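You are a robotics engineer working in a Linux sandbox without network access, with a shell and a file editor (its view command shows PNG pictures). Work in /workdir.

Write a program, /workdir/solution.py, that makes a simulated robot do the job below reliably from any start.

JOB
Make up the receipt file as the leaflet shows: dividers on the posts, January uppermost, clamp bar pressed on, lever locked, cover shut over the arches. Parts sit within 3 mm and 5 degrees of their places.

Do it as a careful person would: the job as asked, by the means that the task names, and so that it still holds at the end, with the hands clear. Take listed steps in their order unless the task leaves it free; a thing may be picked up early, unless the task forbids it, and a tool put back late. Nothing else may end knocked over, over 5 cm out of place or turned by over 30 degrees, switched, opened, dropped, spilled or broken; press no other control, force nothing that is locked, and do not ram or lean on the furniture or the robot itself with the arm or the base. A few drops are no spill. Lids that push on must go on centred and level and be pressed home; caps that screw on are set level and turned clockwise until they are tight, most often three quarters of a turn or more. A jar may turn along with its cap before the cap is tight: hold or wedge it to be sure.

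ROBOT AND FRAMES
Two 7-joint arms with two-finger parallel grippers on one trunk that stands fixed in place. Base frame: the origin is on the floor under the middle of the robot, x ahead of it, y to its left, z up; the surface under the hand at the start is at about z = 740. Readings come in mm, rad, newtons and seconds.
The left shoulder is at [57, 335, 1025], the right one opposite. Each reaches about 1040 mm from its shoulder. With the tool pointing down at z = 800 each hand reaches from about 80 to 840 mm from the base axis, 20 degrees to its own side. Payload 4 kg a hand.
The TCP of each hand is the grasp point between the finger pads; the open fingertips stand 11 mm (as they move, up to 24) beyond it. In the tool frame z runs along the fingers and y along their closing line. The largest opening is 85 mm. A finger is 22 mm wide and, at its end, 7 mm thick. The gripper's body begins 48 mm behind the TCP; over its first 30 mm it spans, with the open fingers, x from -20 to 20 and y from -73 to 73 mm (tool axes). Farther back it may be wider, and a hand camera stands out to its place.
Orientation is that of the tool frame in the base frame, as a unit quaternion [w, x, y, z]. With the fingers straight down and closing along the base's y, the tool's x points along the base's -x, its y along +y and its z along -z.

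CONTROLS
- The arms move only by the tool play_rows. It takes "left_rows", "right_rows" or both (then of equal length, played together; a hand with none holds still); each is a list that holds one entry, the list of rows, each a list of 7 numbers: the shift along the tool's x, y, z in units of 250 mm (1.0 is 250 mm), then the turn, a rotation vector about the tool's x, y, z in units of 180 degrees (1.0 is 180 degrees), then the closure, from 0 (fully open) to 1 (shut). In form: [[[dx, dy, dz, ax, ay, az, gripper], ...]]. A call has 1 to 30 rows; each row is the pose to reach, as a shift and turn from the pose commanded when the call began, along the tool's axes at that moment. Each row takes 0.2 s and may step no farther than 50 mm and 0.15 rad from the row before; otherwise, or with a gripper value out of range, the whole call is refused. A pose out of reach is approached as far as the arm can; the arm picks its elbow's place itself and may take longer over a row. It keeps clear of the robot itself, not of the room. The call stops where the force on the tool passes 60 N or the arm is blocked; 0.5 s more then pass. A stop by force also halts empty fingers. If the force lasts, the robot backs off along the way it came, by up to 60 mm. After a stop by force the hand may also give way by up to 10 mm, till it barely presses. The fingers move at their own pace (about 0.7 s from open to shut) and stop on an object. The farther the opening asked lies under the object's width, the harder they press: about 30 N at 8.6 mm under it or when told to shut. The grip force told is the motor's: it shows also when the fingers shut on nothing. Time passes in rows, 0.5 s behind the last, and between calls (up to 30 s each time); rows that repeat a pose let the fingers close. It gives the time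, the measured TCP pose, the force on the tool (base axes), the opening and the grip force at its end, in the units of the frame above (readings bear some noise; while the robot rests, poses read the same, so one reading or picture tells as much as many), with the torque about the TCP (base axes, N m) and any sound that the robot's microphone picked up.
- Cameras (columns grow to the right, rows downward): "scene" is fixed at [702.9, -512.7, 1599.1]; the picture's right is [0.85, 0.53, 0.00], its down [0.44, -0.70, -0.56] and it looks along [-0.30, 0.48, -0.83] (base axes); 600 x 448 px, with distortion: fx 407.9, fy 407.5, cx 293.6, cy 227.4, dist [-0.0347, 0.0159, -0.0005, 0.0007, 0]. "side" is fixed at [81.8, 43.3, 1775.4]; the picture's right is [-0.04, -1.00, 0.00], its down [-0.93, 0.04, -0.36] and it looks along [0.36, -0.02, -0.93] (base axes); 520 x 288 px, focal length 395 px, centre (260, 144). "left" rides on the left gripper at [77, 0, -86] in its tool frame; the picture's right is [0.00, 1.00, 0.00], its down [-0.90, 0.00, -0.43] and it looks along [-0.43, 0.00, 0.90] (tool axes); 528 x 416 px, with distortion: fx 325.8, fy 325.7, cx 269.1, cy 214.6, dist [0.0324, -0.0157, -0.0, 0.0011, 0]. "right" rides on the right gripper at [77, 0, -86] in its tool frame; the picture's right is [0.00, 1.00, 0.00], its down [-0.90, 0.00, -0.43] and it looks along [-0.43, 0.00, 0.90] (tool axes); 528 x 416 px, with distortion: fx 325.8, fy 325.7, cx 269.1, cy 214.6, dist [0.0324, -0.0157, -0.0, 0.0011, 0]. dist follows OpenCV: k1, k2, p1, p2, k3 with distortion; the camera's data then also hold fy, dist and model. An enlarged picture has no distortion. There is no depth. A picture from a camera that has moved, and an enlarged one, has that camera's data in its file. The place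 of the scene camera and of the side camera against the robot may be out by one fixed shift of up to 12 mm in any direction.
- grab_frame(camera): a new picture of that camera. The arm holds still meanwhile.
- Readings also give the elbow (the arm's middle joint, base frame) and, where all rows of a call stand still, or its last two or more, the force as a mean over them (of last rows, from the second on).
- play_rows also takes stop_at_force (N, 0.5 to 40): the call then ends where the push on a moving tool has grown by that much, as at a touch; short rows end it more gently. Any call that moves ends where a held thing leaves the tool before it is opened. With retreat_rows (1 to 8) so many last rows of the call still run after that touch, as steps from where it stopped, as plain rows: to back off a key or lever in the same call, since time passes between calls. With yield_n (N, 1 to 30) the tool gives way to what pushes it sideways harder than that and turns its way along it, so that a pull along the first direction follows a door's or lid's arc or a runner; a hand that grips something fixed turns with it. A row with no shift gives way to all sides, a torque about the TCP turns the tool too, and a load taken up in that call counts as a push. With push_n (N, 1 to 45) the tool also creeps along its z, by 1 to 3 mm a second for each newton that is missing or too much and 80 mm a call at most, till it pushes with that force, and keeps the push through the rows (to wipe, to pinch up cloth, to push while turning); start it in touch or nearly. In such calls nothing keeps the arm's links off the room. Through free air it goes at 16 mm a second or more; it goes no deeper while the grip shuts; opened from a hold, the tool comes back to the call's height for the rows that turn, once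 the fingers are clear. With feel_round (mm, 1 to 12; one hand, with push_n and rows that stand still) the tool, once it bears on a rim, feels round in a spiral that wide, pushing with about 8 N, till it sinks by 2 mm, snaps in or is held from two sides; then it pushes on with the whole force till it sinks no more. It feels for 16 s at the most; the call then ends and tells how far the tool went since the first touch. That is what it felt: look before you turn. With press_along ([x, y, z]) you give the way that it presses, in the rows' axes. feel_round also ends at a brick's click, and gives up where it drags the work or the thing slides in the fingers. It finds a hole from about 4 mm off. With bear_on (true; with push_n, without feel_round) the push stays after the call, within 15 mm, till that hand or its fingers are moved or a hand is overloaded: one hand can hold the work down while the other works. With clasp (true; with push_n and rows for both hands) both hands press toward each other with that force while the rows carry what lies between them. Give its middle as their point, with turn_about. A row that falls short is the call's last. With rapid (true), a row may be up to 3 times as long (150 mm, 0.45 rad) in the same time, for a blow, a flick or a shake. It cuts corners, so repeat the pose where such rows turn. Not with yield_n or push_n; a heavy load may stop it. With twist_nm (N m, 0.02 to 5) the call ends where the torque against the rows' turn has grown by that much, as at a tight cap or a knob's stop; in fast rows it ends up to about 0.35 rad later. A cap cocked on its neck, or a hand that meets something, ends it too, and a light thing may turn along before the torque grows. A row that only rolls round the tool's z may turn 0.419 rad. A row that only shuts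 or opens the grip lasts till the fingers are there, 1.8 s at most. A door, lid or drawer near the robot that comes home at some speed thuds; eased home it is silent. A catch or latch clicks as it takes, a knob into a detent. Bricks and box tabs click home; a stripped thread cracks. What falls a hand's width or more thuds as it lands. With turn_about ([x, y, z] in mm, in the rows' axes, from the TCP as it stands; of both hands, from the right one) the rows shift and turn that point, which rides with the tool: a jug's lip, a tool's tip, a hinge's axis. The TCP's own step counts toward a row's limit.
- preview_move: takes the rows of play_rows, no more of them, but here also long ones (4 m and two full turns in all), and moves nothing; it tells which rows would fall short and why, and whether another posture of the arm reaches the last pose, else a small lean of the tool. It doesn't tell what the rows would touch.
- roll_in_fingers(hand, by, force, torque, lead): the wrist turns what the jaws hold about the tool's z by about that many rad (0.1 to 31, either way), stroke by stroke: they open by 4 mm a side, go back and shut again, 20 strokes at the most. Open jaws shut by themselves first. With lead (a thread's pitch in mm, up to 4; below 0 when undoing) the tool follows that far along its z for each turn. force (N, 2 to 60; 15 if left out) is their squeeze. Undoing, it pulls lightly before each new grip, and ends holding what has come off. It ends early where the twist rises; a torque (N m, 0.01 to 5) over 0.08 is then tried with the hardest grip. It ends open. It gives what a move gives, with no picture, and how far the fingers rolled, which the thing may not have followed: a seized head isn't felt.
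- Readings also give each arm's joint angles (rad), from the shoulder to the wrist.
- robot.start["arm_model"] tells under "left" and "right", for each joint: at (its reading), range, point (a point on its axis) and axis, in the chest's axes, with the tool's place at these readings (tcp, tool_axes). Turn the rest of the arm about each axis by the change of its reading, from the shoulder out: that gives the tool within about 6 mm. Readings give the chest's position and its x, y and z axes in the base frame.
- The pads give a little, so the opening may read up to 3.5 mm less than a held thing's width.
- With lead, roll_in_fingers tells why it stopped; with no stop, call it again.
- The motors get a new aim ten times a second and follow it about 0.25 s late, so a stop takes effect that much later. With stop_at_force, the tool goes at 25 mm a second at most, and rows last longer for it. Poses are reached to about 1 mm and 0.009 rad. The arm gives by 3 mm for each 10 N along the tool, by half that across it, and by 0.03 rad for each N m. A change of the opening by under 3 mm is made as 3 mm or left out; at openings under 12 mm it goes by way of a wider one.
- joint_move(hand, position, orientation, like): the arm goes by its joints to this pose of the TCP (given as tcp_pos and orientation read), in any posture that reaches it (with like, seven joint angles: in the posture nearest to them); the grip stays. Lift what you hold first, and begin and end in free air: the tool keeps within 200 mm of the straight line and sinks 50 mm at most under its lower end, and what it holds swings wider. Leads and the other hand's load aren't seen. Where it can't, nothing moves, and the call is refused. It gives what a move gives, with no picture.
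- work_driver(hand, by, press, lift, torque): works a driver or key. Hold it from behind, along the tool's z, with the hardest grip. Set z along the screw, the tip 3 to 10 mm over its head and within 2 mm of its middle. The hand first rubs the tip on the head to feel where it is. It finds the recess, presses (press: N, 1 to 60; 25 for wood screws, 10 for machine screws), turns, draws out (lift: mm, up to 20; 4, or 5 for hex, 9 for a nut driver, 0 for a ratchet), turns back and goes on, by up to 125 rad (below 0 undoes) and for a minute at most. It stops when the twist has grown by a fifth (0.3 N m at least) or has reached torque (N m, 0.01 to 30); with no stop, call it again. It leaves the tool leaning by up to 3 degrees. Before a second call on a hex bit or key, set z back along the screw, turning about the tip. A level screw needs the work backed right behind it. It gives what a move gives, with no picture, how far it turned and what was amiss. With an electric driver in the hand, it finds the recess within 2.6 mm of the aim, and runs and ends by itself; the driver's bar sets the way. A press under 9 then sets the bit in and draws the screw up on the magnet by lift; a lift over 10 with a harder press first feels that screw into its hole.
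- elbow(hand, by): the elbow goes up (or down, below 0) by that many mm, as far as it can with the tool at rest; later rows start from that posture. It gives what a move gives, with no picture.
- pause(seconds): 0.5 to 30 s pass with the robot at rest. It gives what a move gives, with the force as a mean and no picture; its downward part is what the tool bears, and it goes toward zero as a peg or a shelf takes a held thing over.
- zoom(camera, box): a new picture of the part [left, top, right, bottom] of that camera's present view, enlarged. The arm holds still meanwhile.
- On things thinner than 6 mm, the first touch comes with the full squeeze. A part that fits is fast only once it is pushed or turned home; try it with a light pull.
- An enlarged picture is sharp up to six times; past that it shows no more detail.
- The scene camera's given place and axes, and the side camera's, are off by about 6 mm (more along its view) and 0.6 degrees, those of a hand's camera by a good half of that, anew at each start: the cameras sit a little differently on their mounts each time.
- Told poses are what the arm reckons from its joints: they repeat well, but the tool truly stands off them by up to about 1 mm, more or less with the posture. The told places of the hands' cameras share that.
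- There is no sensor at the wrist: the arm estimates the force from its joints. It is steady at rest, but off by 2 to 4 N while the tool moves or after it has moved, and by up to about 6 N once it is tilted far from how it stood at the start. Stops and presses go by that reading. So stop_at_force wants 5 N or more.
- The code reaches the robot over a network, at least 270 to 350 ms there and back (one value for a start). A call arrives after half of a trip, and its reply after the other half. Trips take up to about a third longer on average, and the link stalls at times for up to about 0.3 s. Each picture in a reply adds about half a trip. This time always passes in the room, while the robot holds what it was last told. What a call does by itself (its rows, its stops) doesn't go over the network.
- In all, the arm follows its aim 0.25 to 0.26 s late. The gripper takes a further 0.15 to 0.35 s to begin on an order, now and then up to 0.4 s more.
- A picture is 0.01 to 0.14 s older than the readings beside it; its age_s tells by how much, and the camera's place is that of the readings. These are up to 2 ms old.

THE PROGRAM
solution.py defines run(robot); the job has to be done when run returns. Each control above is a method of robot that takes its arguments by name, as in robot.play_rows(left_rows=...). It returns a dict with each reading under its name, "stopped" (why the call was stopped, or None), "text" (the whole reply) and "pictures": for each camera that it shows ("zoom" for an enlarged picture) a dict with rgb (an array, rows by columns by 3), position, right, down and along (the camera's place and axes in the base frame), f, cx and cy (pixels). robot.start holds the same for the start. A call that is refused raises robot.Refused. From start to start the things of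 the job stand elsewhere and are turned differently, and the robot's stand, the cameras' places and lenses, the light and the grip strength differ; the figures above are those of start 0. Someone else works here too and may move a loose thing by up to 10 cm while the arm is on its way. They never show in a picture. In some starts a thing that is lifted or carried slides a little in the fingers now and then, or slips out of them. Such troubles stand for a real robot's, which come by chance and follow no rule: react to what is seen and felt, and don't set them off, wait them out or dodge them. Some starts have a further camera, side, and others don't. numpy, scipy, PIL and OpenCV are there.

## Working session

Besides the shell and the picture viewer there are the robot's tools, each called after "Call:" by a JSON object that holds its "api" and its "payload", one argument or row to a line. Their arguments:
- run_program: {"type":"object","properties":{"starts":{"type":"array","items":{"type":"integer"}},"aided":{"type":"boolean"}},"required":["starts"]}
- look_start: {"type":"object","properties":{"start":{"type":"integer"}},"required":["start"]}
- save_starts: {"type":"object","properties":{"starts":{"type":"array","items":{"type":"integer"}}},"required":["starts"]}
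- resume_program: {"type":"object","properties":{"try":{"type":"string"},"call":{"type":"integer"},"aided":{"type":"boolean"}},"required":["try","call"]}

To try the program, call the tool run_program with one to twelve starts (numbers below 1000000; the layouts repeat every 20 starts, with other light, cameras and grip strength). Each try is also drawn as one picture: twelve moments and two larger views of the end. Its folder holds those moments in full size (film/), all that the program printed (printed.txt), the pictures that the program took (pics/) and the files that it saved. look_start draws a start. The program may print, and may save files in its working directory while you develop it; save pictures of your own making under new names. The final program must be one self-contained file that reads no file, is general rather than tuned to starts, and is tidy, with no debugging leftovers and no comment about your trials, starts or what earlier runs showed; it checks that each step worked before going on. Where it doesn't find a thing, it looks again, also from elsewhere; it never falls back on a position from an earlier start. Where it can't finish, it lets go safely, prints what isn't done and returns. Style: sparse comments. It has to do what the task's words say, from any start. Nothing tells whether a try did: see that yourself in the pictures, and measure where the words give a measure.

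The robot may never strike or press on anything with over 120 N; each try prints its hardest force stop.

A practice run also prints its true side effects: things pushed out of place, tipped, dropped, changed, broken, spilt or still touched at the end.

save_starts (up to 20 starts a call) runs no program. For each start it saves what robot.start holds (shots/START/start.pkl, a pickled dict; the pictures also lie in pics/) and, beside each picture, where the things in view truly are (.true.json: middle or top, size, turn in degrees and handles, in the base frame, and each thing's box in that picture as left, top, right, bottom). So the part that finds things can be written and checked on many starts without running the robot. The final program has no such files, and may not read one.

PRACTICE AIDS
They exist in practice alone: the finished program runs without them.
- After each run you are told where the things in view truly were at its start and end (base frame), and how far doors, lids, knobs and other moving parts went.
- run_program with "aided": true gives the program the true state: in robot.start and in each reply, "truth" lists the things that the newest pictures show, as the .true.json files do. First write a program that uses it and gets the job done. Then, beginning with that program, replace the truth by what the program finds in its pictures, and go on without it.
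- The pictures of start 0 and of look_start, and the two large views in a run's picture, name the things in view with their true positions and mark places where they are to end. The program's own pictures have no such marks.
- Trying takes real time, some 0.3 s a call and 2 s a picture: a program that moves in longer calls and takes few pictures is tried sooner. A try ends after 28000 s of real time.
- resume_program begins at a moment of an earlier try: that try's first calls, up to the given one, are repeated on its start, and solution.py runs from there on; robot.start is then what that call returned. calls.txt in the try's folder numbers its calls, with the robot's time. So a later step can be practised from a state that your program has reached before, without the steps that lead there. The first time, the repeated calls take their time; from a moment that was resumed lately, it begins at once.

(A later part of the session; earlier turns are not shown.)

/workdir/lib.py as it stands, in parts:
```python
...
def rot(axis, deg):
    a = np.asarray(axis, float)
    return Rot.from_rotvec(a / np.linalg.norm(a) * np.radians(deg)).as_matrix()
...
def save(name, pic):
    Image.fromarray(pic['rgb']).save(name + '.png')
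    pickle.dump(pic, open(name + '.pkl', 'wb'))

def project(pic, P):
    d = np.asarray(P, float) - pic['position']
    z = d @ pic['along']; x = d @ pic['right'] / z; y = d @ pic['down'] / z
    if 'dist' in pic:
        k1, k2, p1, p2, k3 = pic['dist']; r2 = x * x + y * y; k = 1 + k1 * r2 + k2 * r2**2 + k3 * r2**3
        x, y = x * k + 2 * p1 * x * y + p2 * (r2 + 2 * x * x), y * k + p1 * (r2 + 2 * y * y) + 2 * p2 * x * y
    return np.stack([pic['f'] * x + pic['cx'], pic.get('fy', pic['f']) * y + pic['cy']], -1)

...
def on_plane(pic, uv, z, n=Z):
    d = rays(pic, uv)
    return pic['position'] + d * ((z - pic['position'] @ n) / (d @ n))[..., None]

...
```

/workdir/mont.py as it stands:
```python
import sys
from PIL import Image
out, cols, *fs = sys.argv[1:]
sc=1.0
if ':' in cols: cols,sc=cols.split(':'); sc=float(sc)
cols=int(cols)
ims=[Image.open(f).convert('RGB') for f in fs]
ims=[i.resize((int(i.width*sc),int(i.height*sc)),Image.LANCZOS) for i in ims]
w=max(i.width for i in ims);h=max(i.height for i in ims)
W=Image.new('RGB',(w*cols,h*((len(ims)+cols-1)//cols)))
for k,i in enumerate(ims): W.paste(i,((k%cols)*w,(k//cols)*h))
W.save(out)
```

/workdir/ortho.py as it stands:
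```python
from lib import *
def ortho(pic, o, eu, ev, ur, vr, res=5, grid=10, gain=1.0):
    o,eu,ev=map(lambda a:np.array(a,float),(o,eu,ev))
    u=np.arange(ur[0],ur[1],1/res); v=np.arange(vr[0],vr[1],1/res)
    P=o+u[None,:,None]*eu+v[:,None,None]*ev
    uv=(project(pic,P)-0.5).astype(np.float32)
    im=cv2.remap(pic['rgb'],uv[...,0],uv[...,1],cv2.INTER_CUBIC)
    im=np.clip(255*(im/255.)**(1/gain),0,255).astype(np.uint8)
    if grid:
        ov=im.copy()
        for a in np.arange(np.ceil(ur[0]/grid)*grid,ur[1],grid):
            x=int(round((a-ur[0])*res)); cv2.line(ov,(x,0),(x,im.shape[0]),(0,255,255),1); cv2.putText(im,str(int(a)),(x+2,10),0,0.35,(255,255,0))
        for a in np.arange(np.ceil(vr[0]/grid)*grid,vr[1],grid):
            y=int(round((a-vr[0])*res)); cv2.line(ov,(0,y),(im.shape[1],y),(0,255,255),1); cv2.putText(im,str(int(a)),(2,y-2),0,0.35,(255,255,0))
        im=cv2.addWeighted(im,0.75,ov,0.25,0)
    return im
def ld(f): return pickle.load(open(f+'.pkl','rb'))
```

Call:
{"api": "run_program", "payload": {
  "starts": [0],
  "aided": true
}}

```text
start 0: the program ran to its end; ended at 59 s after 39 calls; force stops 0; side effects: rf june is still touched; picture: runs/007_start0/film.png
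truly, at the start (base frame, mm): purple divider middle [535.0, 230.0, 822.0], turned -90.0 degrees; blue divider middle [601.0, 140.0, 822.0], turned -90.0 degrees; green divider middle [557.0, 200.0, 822.0], turned -90.0 degrees; pink divider middle [623.0, 110.0, 822.0], turned -90.0 degrees; orange divider middle [513.0, 260.0, 822.0], turned -90.0 degrees; yellow divider middle [579.0, 170.0, 822.0], turned -90.0 degrees; clamp bar middle [513.0, -116.0, 756.0], turned 168.0 degrees; receipt file lever middle [383.0, -6.0, 812.0], turned to 68.0 degrees (shut 0.0, open 68.0); receipt file front board middle [382.0, 248.0, 749.0], turned to -0.0 degrees (shut 101.0, open 0.0); receipt file middle [382.0, -107.0, 774.0], turned -90.0 degrees; receipt file arches middle [382.0, 23.0, 787.0], turned to 24.0 degrees (shut 0.0, open 25.0); receipt file leaflet middle [787.0, -186.0, 873.0], turned -89.0 degrees; receipt file lower eyelet spring middle [380.0, 144.0, 750.0], slid to -0.0 (shut 0.0, open 2.0); filing board middle [465.0, 70.0, 758.0], turned -90.0 degrees; receipt file spine middle [386.0, 70.0, 749.0], turned to 0.0 degrees (shut 90.0, open 0.0)
truly, at the end (base frame, mm): purple divider middle [381.0, -155.0, 835.0], turned -90.0 degrees; blue divider middle [601.0, 140.0, 822.0], turned -90.0 degrees; green divider middle [561.0, 200.0, 822.0], turned -90.0 degrees; pink divider middle [623.0, 110.0, 822.0], turned -90.0 degrees; orange divider middle [513.0, 260.0, 822.0], turned -90.0 degrees; yellow divider middle [579.0, 170.0, 822.0], turned -90.0 degrees; clamp bar middle [513.0, -116.0, 756.0], turned 168.0 degrees; receipt file middle [382.0, -107.0, 774.0], turned -90.0 degrees; receipt file lever middle [383.0, -6.0, 812.0], turned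 to 68.0 degrees (shut 0.0, open 68.0); receipt file arches middle [382.0, 23.0, 787.0], turned to 24.0 degrees (shut 0.0, open 25.0); receipt file spine middle [386.0, 70.0, 749.0], turned to 0.0 degrees (shut 90.0, open 0.0); filing board middle [465.0, 70.0, 758.0], turned -90.0 degrees; receipt file leaflet middle [787.0, -186.0, 873.0], turned -89.0 degrees; receipt file front board middle [382.0, 248.0, 749.0], turned to -0.0 degrees (shut 101.0, open 0.0)
truly, parts that move: receipt file lever turns from 0 (shut) to 68 (open) degrees: 68 at the start, 68 to 68 on the way, 68 at the end; receipt file front board turns from 101 (shut) to 0 (open) degrees: -0 at the start, -0 to -0 on the way, -0 at the end; receipt file arches turns from 0 (shut) to 25 (open) degrees: 24 at the start, 24 to 24 on the way, 24 at the end; receipt file lower eyelet spring slides from 0 (shut) to 2 (open) mm: -0 at the start, -0 to -0 on the way, -0 at the end; receipt file spine turns from 90 (shut) to 0 (open) degrees: 0 at the start, 0 to 0 on the way, 0 at the end; receipt file upper eyelet spring slides from 0 (shut) to 2 (open) mm: 0 at the start, 0 to 0 on the way, 0 at the end
 [-0.08  0.35 29.45] F [-0.9  1.3 -1.7] M [ 0.3  -0.05 -0.12] w 85.2 q [-1.251, 1.403, -1.253, 2.527, 0.859, 0.033, 0.88]
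 right t 14.8 cmd [ 346.8 -157.6  905.6] meas [ 346.8 -157.6  905.6] dR [0. 0. 0.] F [-0.9  1.3 -1.7] M [ 0.3  -0.05 -0.12] w 85.2 q [-1.251, 1.403, -1.253, 2.527, 0.859, 0.033, 0.88]
 left t 24.5 cmd [ 420.   232.5 1069.2] meas [ 420.6  232.4 1069.3] dR [ 0.02 -0.02 -0.08] F [-0.6  1.7 -2.5] M [-0.32  0.08 -0.21] w 85.2 q [-1.051, 0.724, -1.712, 1.695, 0.368, 1.288, 0.915]
 left t 27.7 cmd [ 362.    12.5 1039.2] meas [ 361.7   12.6 1039.3] dR [-0.21  0.06 -0.1 ] F [-1.   2.8 -1.2] M [-0.49 -0.05 -0.21] w 0.0 q [-0.438, 0.527, -1.457, 1.791, 0.312, 0.925, 0.529]
 right t 34.8 cmd [535.  100.  959.5] meas [536.   98.9 960.1] dR [-0.02 -0.25 -0.05] F [ 0.8  0.2 -2.3] M [0.39 0.16 0.02] w 13.3 q [-0.318, 1.272, -1.428, 1.606, 0.642, 0.482, 0.747]
 right t 36.0 cmd [535.  100.  919.5] meas [536.   98.9 920.2] dR [ 0.05 -0.32 -0.09] F [ 0.1  1.3 -2.6] M [0.4  0.09 0.  ] w 13.3 q [-0.312, 1.332, -1.379, 1.627, 0.674, 0.424, 0.778]
 right t 40.0 cmd [535. 139. 897.] meas [536.6 138.  897.4] dR [-0.02 -0.25 -0.05] F [ 1.   0.9 -3.7] M [0.48 0.13 0.19] w 13.3 q [-0.213, 1.353, -1.323, 1.58, 0.688, 0.365, 0.764]
 right t 43.2 cmd [535. 139. 897.] meas [536.6 137.9 897.7] dR [-0.02 -0.39 -0.13] F [ 0.8  0.9 -3.9] M [0.51 0.13 0.19] w 1.2 q [-0.215, 1.353, -1.323, 1.58, 0.688, 0.367, 0.764]
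 right t 46.0 cmd [535. 139. 942.] meas [537.  137.9 942.7] dR [-0.02 -0.39 -0.13] F [ 0.9  1.7 -1.7] M [0.13 0.17 0.11] w 1.2 q [-0.222, 1.29, -1.381, 1.56, 0.675, 0.431, 0.712]
 right t 47.9 cmd [535.  39. 957.] meas [535.8  37.9 957.8] dR [-0.02 -0.25 -0.05] F [ 0.7  1.3 -3.3] M [0.45 0.16 0.12] w 1.2 q [-0.463, 1.304, -1.48, 1.667, 0.637, 0.55, 0.808]
 right t 50.6 cmd [ 535. -251.  957.] meas [ 534.4 -252.   957.6] dR [-0.02 -0.25 -0.05] F [ 0.6  1.3 -1.8] M [0.07 0.18 0.07] w 1.2 q [-1.011, 1.468, -1.674, 1.576, 0.543, 1.136, 1.168]
 right t 54.2 cmd [ 457.  -243.5  919.2] meas [ 457.4 -244.2  919.5] dR [ 0.06 -0.19 -0.4 ] F [ 1.1  3.2 -1. ] M [0.19 0.07 0.35] w 1.2 q [-0.812, 1.463, -1.229, 1.323, 0.04, 1.569, 0.18]
 right t 55.6 cmd [ 457.  -243.5  859.2] meas [ 456.8 -243.8  859.1] dR [ 0.06 -0.19 -0.4 ] F [ 1.1  3.8 -2.1] M [0.26 0.12 0.31] w 1.2 q [-0.796, 1.548, -1.166, 1.295, 0.096, 1.545, 0.258]
   truth {'name': 'purple divider', 'centre': [381.0, -155.0, 835.0], 'size': [222.0, 148.0, 1.0], 'yaw': -90.0, 'tilt': 15, 'foot_top_z': [806.0, 865.0]}
```

```bash
cd /workdir; R=runs/007_start0; python3 mont.py tmp/a.png 3 $R/r_over.png $R/l_over.png $R/l_top.png $R/pre.png $R/prez0.png $R/shutz0.png $R/holdz0.png $R/obs.png $R/obsz0.png
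```

```text
(no output)
```

View /workdir/tmp/a.png

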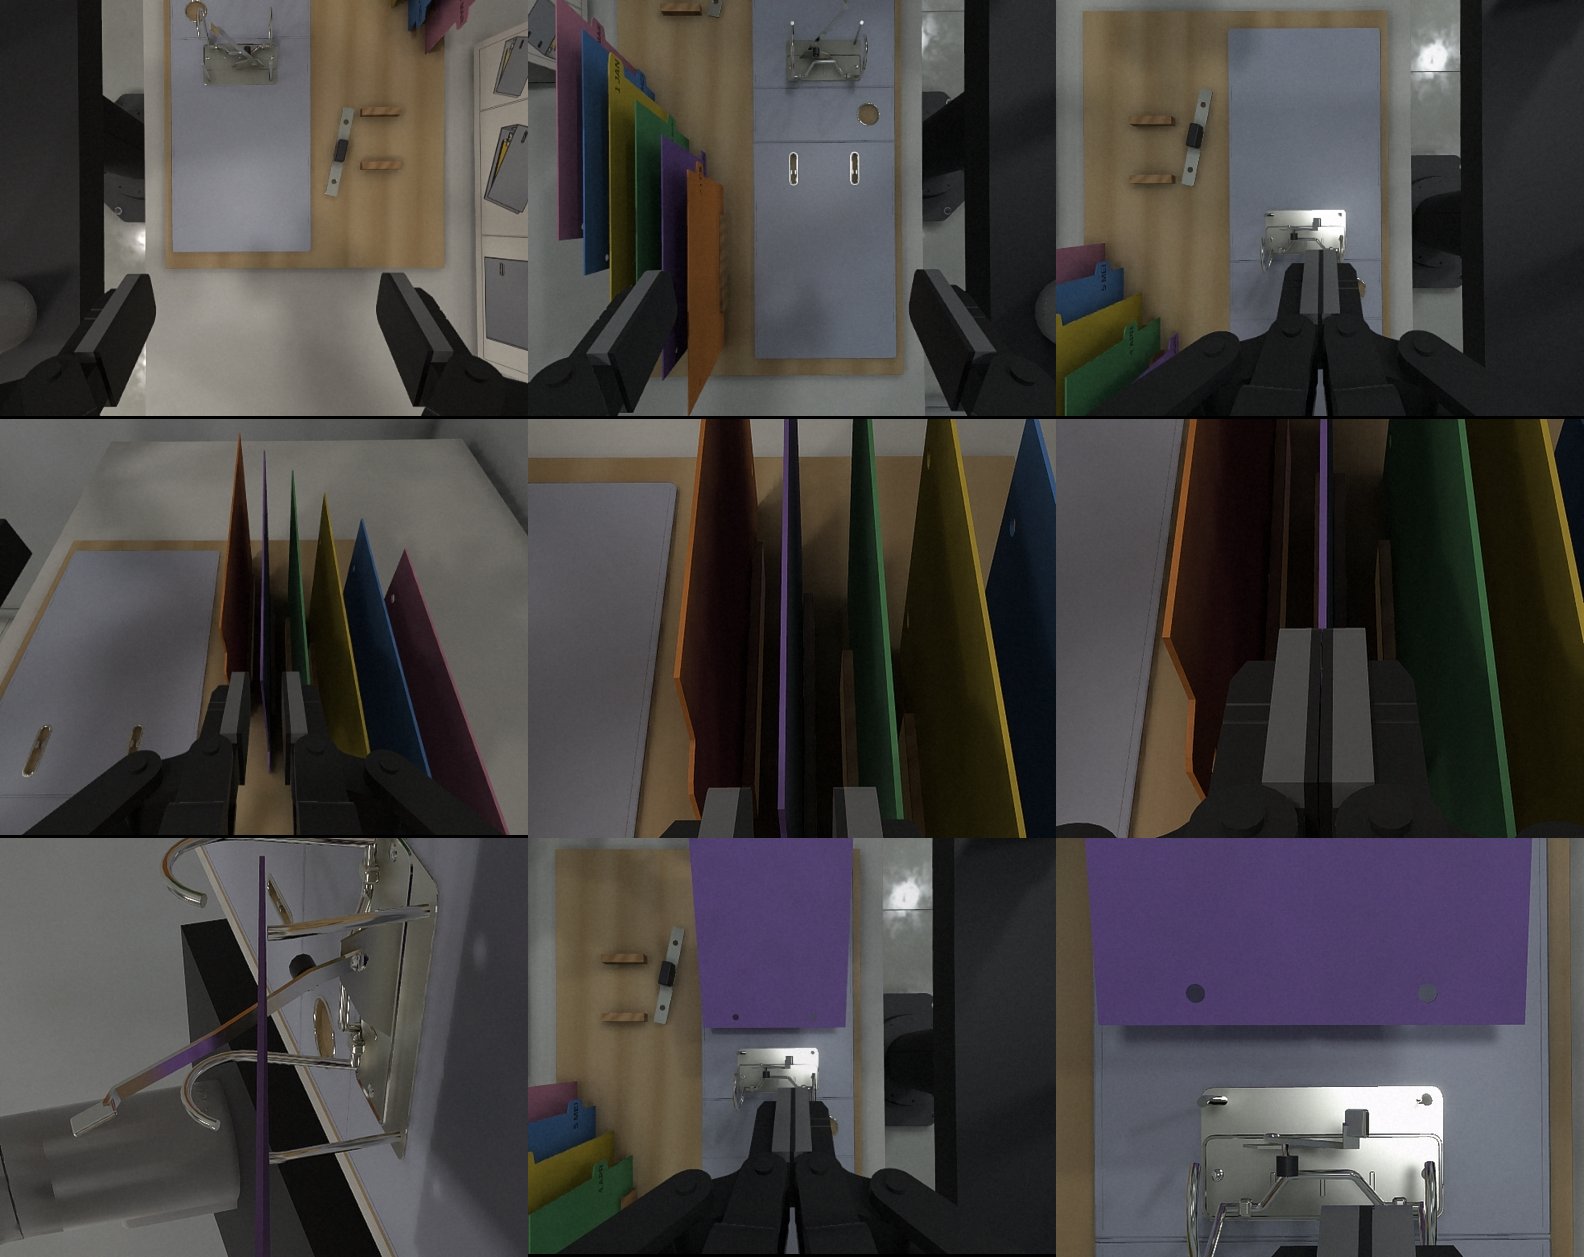

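```bash
cd /workdir
cat > cal1.py <<'EOF'
from ortho import *
from scipy.optimize import least_squares
from scipy.ndimage import gaussian_filter1d
import sys
def sample(pic,P,off=0.5):
    uv=(project(pic,P)-off).astype(np.float32); sh=uv.shape[:-1]
    uv=uv.reshape(sh[0],-1,2)
    return cv2.remap(pic['rgb'].astype(np.float32),uv[...,0],uv[...,1],cv2.INTER_LINEAR,borderMode=cv2.BORDER_CONSTANT,borderValue=(np.nan,)*3).reshape(*sh,3)
def warm(c): return (c[...,0]-c[...,2])/(c.sum(-1)+10)
def find(pic,P,N,reach,off=0.5):
    T=np.cross(Z,N); px=np.median(np.linalg.norm(P-pic['position'],axis=1))/pic['f']
    t=np.arange(-reach-4*px,reach+4*px,px/2); s=np.linspace(-2,2,7)
    c=sample(pic,P[:,None,None]+t[None,:,None,None]*N[:,None,None]+s[None,None,:,None]*T[:,None,None],off).mean(2)
    w=warm(c); g=np.nan_to_num(gaussian_filter1d(w,2,axis=1,order=1)); 
    k=g[:,8:-8].argmax(1)+8; i=np.arange(len(P))
    a,b,cc=g[i,k-1],g[i,k],g[i,k+1]; d=np.clip(0.5*(a-cc)/(a-2*b+cc-1e-9),-1,1)
    ok=(w[i,k+7]-w[i,k-7]>0.13)&(w[i,k-7]<0.05)&(w[i,k+7]>0.1)&(c[i,k-7].sum(1)>100)&((P-pic['position'])@pic['along']>50)
    Q=P+N*(t[k]+d*px/2)[:,None]
    return ok,project(pic,Q)
def corr(pic,h):
    A=np.c_[pic['right'],pic['down'],pic['along']]; B=A@Rot.from_rotvec(np.radians(h[3:])).as_matrix()
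    return dict(pic,position=pic['position']+A@h[:3],right=B[:,0],down=B[:,1],along=B[:,2])
if __name__=='__main__':
  R='runs/007_start0/'
  pics=[(0 if n[0]=='l' or 'left' in n else 1,n,ld(R+n)) for n in 'start_left start_right r_over r_top r_topz0 r_obl r_obl2 l_over l_top l_topz0 l_topz1'.split()]
  pics+=[(1,n,ld('runs/003_start0/'+n)) for n in 'mech0 mech1 mech2 mech3'.split()]
  for off in (0.0,0.5):
    x=np.r_[np.zeros(12),382-92.5,382+92.5,-247.5,390,0,750]
    for reach in (6,2.5,1.5):
        obs=[]
        for h,n,p in pics:
            pc=corr(p,x[6*h:6*h+6]); ys=np.arange(-240,385,5.); xs=np.arange(298,468,5.)
            for e,(P,N) in enumerate([(np.c_[ys*0+x[12],ys,ys*0+x[17]],-X),(np.c_[ys*0+x[13],ys,ys*0+x[17]],X),(np.c_[xs,xs*0+x[14],xs*0+x[17]],-Y),(np.c_[xs,xs*0+x[15],xs*0+x[17]],Y)]):
                if (pc['position']-P[0])@N>-5: continue
                ok,uv=find(pc,P,np.tile(N,(len(P),1)),reach,off)
                if ok.sum()>4: obs.append((h,n,p,e,uv[ok]))
        def res(x,split=False):
            out=[]
            for h,n,p,e,uv in obs:
                Q=on_plane(corr(p,x[6*h:6*h+6]),uv,x[17])
                out.append(Q[:,e//2]-x[12+e]+x[16]*((Q[:,1]-70) if e<2 else -(Q[:,0]-382)))
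            if split: return out
            return np.concatenate(out+[x[:12]/np.tile([3,3,3,.3,.3,.3],2)*0.5,[(x[17]-750)*5]])
        x=least_squares(res,x,loss='soft_l1',f_scale=0.3).x
    print('off',off,x.round(2),'yaw',np.degrees(x[16]),'W',x[13]-x[12],'L',x[15]-x[14],np.median(np.abs(res(x))))
    print('; '.join(f'{n} e{e} {len(r)} {np.median(r):.2f}' for (h,n,p,e,uv),r in zip(obs,res(x,True))))
    np.save(f'tmp/cal{off}.npy',x)
EOF
python3 cal1.py
```

```text
off 0.0 [ 1.0300e+00 -7.0000e-02  3.4900e+00  7.0000e-02  3.0000e-01  2.4000e-01
  2.5400e+00 -1.9700e+00 -3.5000e+00 -1.0000e-01 -4.0000e-01  3.2000e-01
  2.8983e+02  4.7454e+02 -2.4836e+02  3.8610e+02  0.0000e+00  7.5055e+02] yaw 0.012528094955715545 W 184.70639408600766 L 634.4548132167697 0.14630703629693959
start_left e1 59 0.03; start_left e3 10 0.21; start_right e1 75 -0.06; start_right e2 13 -0.18; r_over e0 65 0.03; r_over e1 64 0.01; r_over e2 34 -0.01; r_top e0 76 0.01; r_top e1 75 0.13; r_top e2 34 0.20; r_topz0 e0 33 0.40; r_topz0 e1 34 0.32; r_obl e0 110 -0.16; r_obl e1 103 -0.10; r_obl e3 28 0.75; r_obl2 e0 103 -0.08; r_obl2 e1 90 -0.15; r_obl2 e3 33 -0.38; l_over e0 92 -0.06; l_over e1 92 0.21; l_over e3 34 -0.12; l_top e0 73 0.04; l_top e1 72 0.11; l_top e2 34 -0.29; l_topz0 e0 40 -0.12; l_topz0 e1 40 -0.18; l_topz1 e0 32 -0.04; l_topz1 e1 32 -0.25; l_topz1 e2 34 0.31; mech0 e1 91 -0.03; mech0 e2 13 -0.12; mech1 e0 104 0.27; mech1 e1 104 -0.30; mech2 e0 98 -0.11; mech2 e1 73 0.15; mech3 e1 83 0.21; mech3 e2 23 -0.39
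off 0.5 [ 1.2300e+00 -5.5000e-01  3.6000e+00  8.0000e-02  2.1000e-01  2.2000e-01
  2.6000e+00 -2.0500e+00 -3.5000e+00 -4.0000e-02 -4.8000e-01  3.1000e-01
  2.8983e+02  4.7451e+02 -2.4840e+02  3.8604e+02  0.0000e+00  7.5062e+02] yaw 0.02374722407200994 W 184.67136146597272 L 634.4402103424076 0.11693195861286236
start_left e1 59 0.03; start_left e3 10 0.34; start_right e1 75 -0.04; start_right e2 13 -0.21; r_over e0 65 -0.05; r_over e1 64 0.06; r_over e2 34 -0.04; r_top e0 76 0.02; r_top e1 75 0.15; r_top e2 34 0.33; r_topz0 e0 33 0.09; r_topz0 e1 34 0.06; r_obl e0 110 -0.11; r_obl e1 103 -0.06; r_obl e3 29 0.61; r_obl2 e0 103 -0.07; r_obl2 e1 90 -0.13; r_obl2 e3 33 -0.35; l_over e0 92 -0.08; l_over e1 92 0.11; l_over e3 34 -0.09; l_top e0 73 -0.09; l_top e1 72 -0.05; l_top e2 34 -0.11; l_topz0 e0 40 0.10; l_topz0 e1 40 0.02; l_topz1 e0 32 0.19; l_topz1 e1 32 -0.03; l_topz1 e2 34 0.10; mech0 e1 91 -0.03; mech0 e2 13 -0.28; mech1 e0 104 0.27; mech1 e1 104 -0.32; mech2 e0 98 -0.11; mech2 e1 72 0.16; mech3 e1 83 0.24; mech3 e2 22 -0.41
```

```bash
cd /workdir; cat > cal2.py <<'EOF'
from cal1 import *
x=np.load('tmp/cal0.5.npy')
R='runs/007_start0/'; R3='runs/003_start0/'
V=[(0,R+'l_topz0'),(0,R+'obsz0'),(1,R+'r_topz0'),(1,R+'r_oblz0'),(1,R+'r_obl2z0'),(1,R3+'mechz0'),(1,R3+'mechz2'),(1,R3+'mechz3')]
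rows=[]
z=float(sys.argv[1])
for px in (342.2,422.2):
    rows.append(np.hstack([ortho(corr(ld(n),x[6*h:6*h+6]),[px,-20,z],X,-Y,(-7,7),(-7,7),14,2,1.3) for h,n in V]))
Image.fromarray(np.vstack(rows)).save('tmp/a.png')
a=ortho(corr(ld(R+'holdz0'),x[6:12]),[342.2,-20,750],Y,-Z,(-40,80),(-120,10),5,10,1.3)
b=ortho(corr(ld(R+'r_oblz0'),x[6:12]),[382.2,-7,750],X,-Z,(-60,60),(-120,10),5,10,1.3)
Image.fromarray(np.hstack([a,b])).save('tmp/b.png')
EOF
python3 cal2.py 801.5; python3 -c "
from PIL import Image
a=Image.open('/workdir/tmp/a.png');b=Image.open('/workdir/tmp/b.png');W=Image.new('RGB',(a.width,a.height+b.height));W.paste(a,(0,0));W.paste(b,(0,a.height));W.save('/workdir/tmp/a.png')"
```

```text
(no output)
```

View /workdir/tmp/a.png

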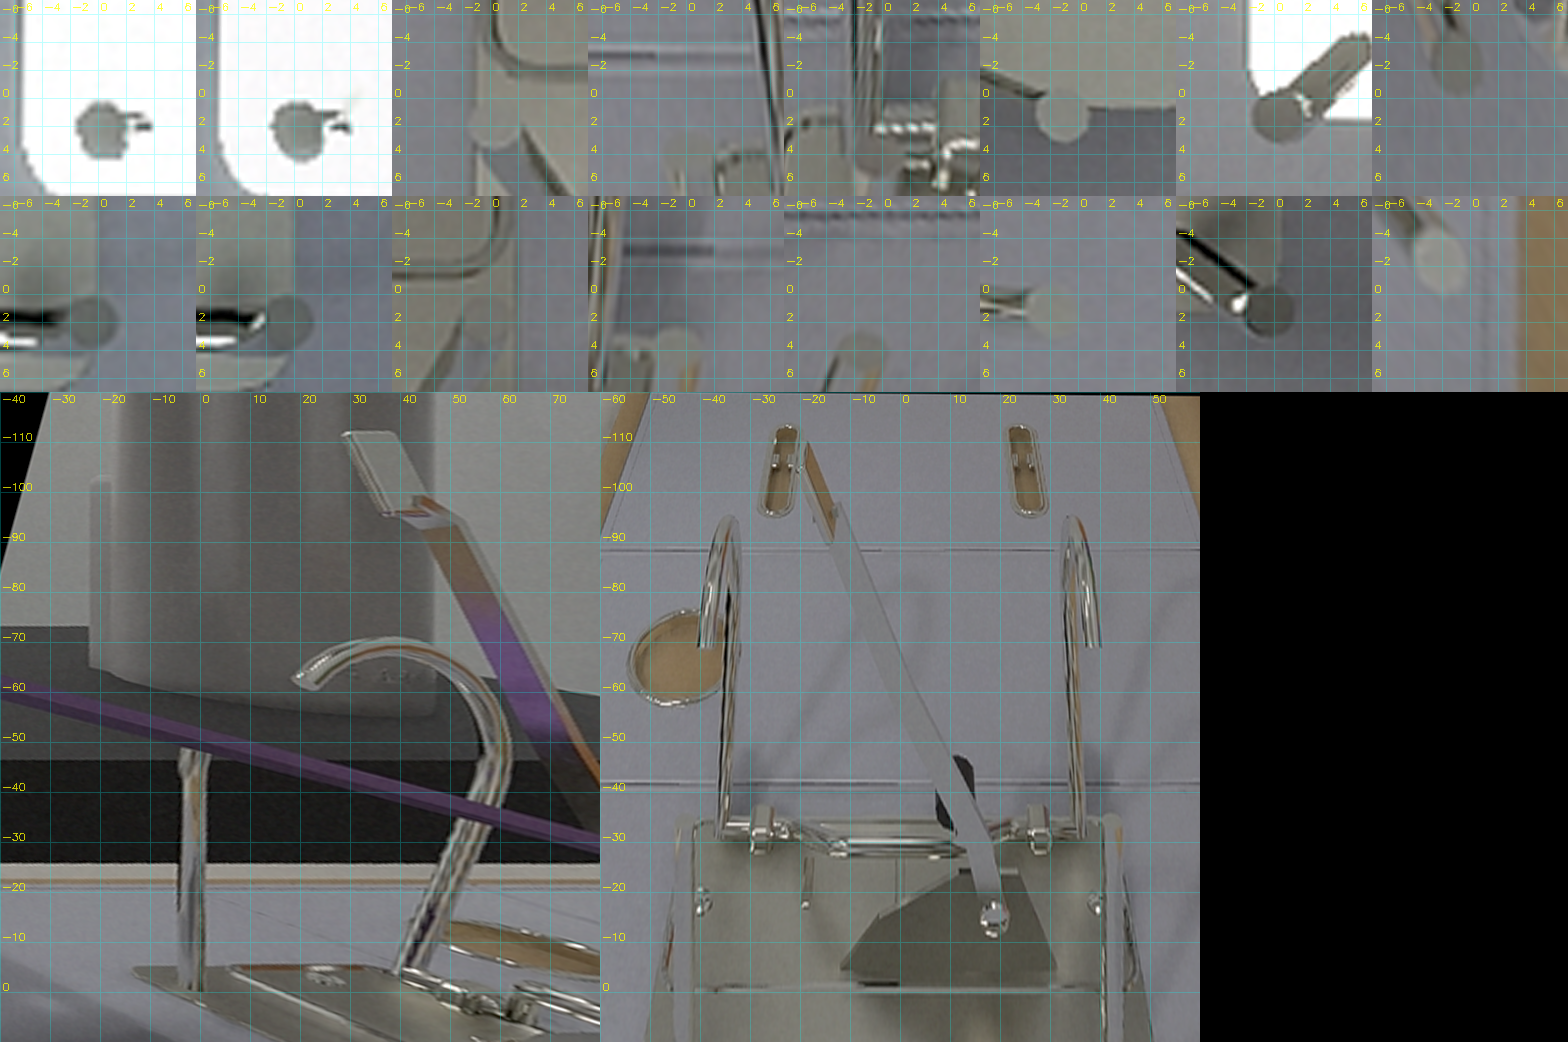

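```bash
cd /workdir; sed -i 's/\[px,-20,z\]/[px,-22,z]/' cal2.py; python3 cal2.py 798.8; cat > cal3.py <<'EOF'
from cal1 import *
x=np.load('tmp/cal0.5.npy'); p=corr(ld('runs/007_start0/obsz0'),x[:6])
rgb=p['rgb'].astype(float); m=((rgb[...,2]-rgb[...,1])/(rgb.sum(-1)))
m=cv2.GaussianBlur(cv2.resize(m,None,fx=4,fy=4,interpolation=cv2.INTER_CUBIC),(0,0),2)
cs,hi=cv2.findContours((m>0.15).astype(np.uint8),cv2.RETR_CCOMP,cv2.CHAIN_APPROX_NONE)
T=rot(X,-15); n=T@Z; 
for z in (810,):
  for c in cs:
    if len(c)<100: continue
    Q=on_plane(p,(c[:,0]+0.5)/4,np.array([382,-60,z])@n,n); q=(Q-[382,-60,z])@T
    if len(c)<600:
        e=cv2.fitEllipse(q[:,:2].astype(np.float32)); print('hole',np.round(e[0],2),np.round(e[1],2))
    else:
        s=(q[:,1]>-30)&(q[:,1]<5); print('sides',np.median(q[s&(q[:,0]<0),0]),np.median(q[s&(q[:,0]>0),0]))
        for a in (-40,40): s=(abs(q[:,0]-a)<20)&(q[:,1]>0); print('edge',np.median(q[s,1]))
EOF
python3 cal3.py
```

```text
sides -73.3112169285211 74.04744719552991
edge 11.863644912820291
edge 11.634755090092018
hole [40.35  0.59] [5.81 5.98]
hole [-39.54   0.97] [6.91 7.16]/workdir/cal3.py:3: RuntimeWarning: invalid value encountered in divide
  rgb=p['rgb'].astype(float); m=((rgb[...,2]-rgb[...,1])/(rgb.sum(-1)))
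```

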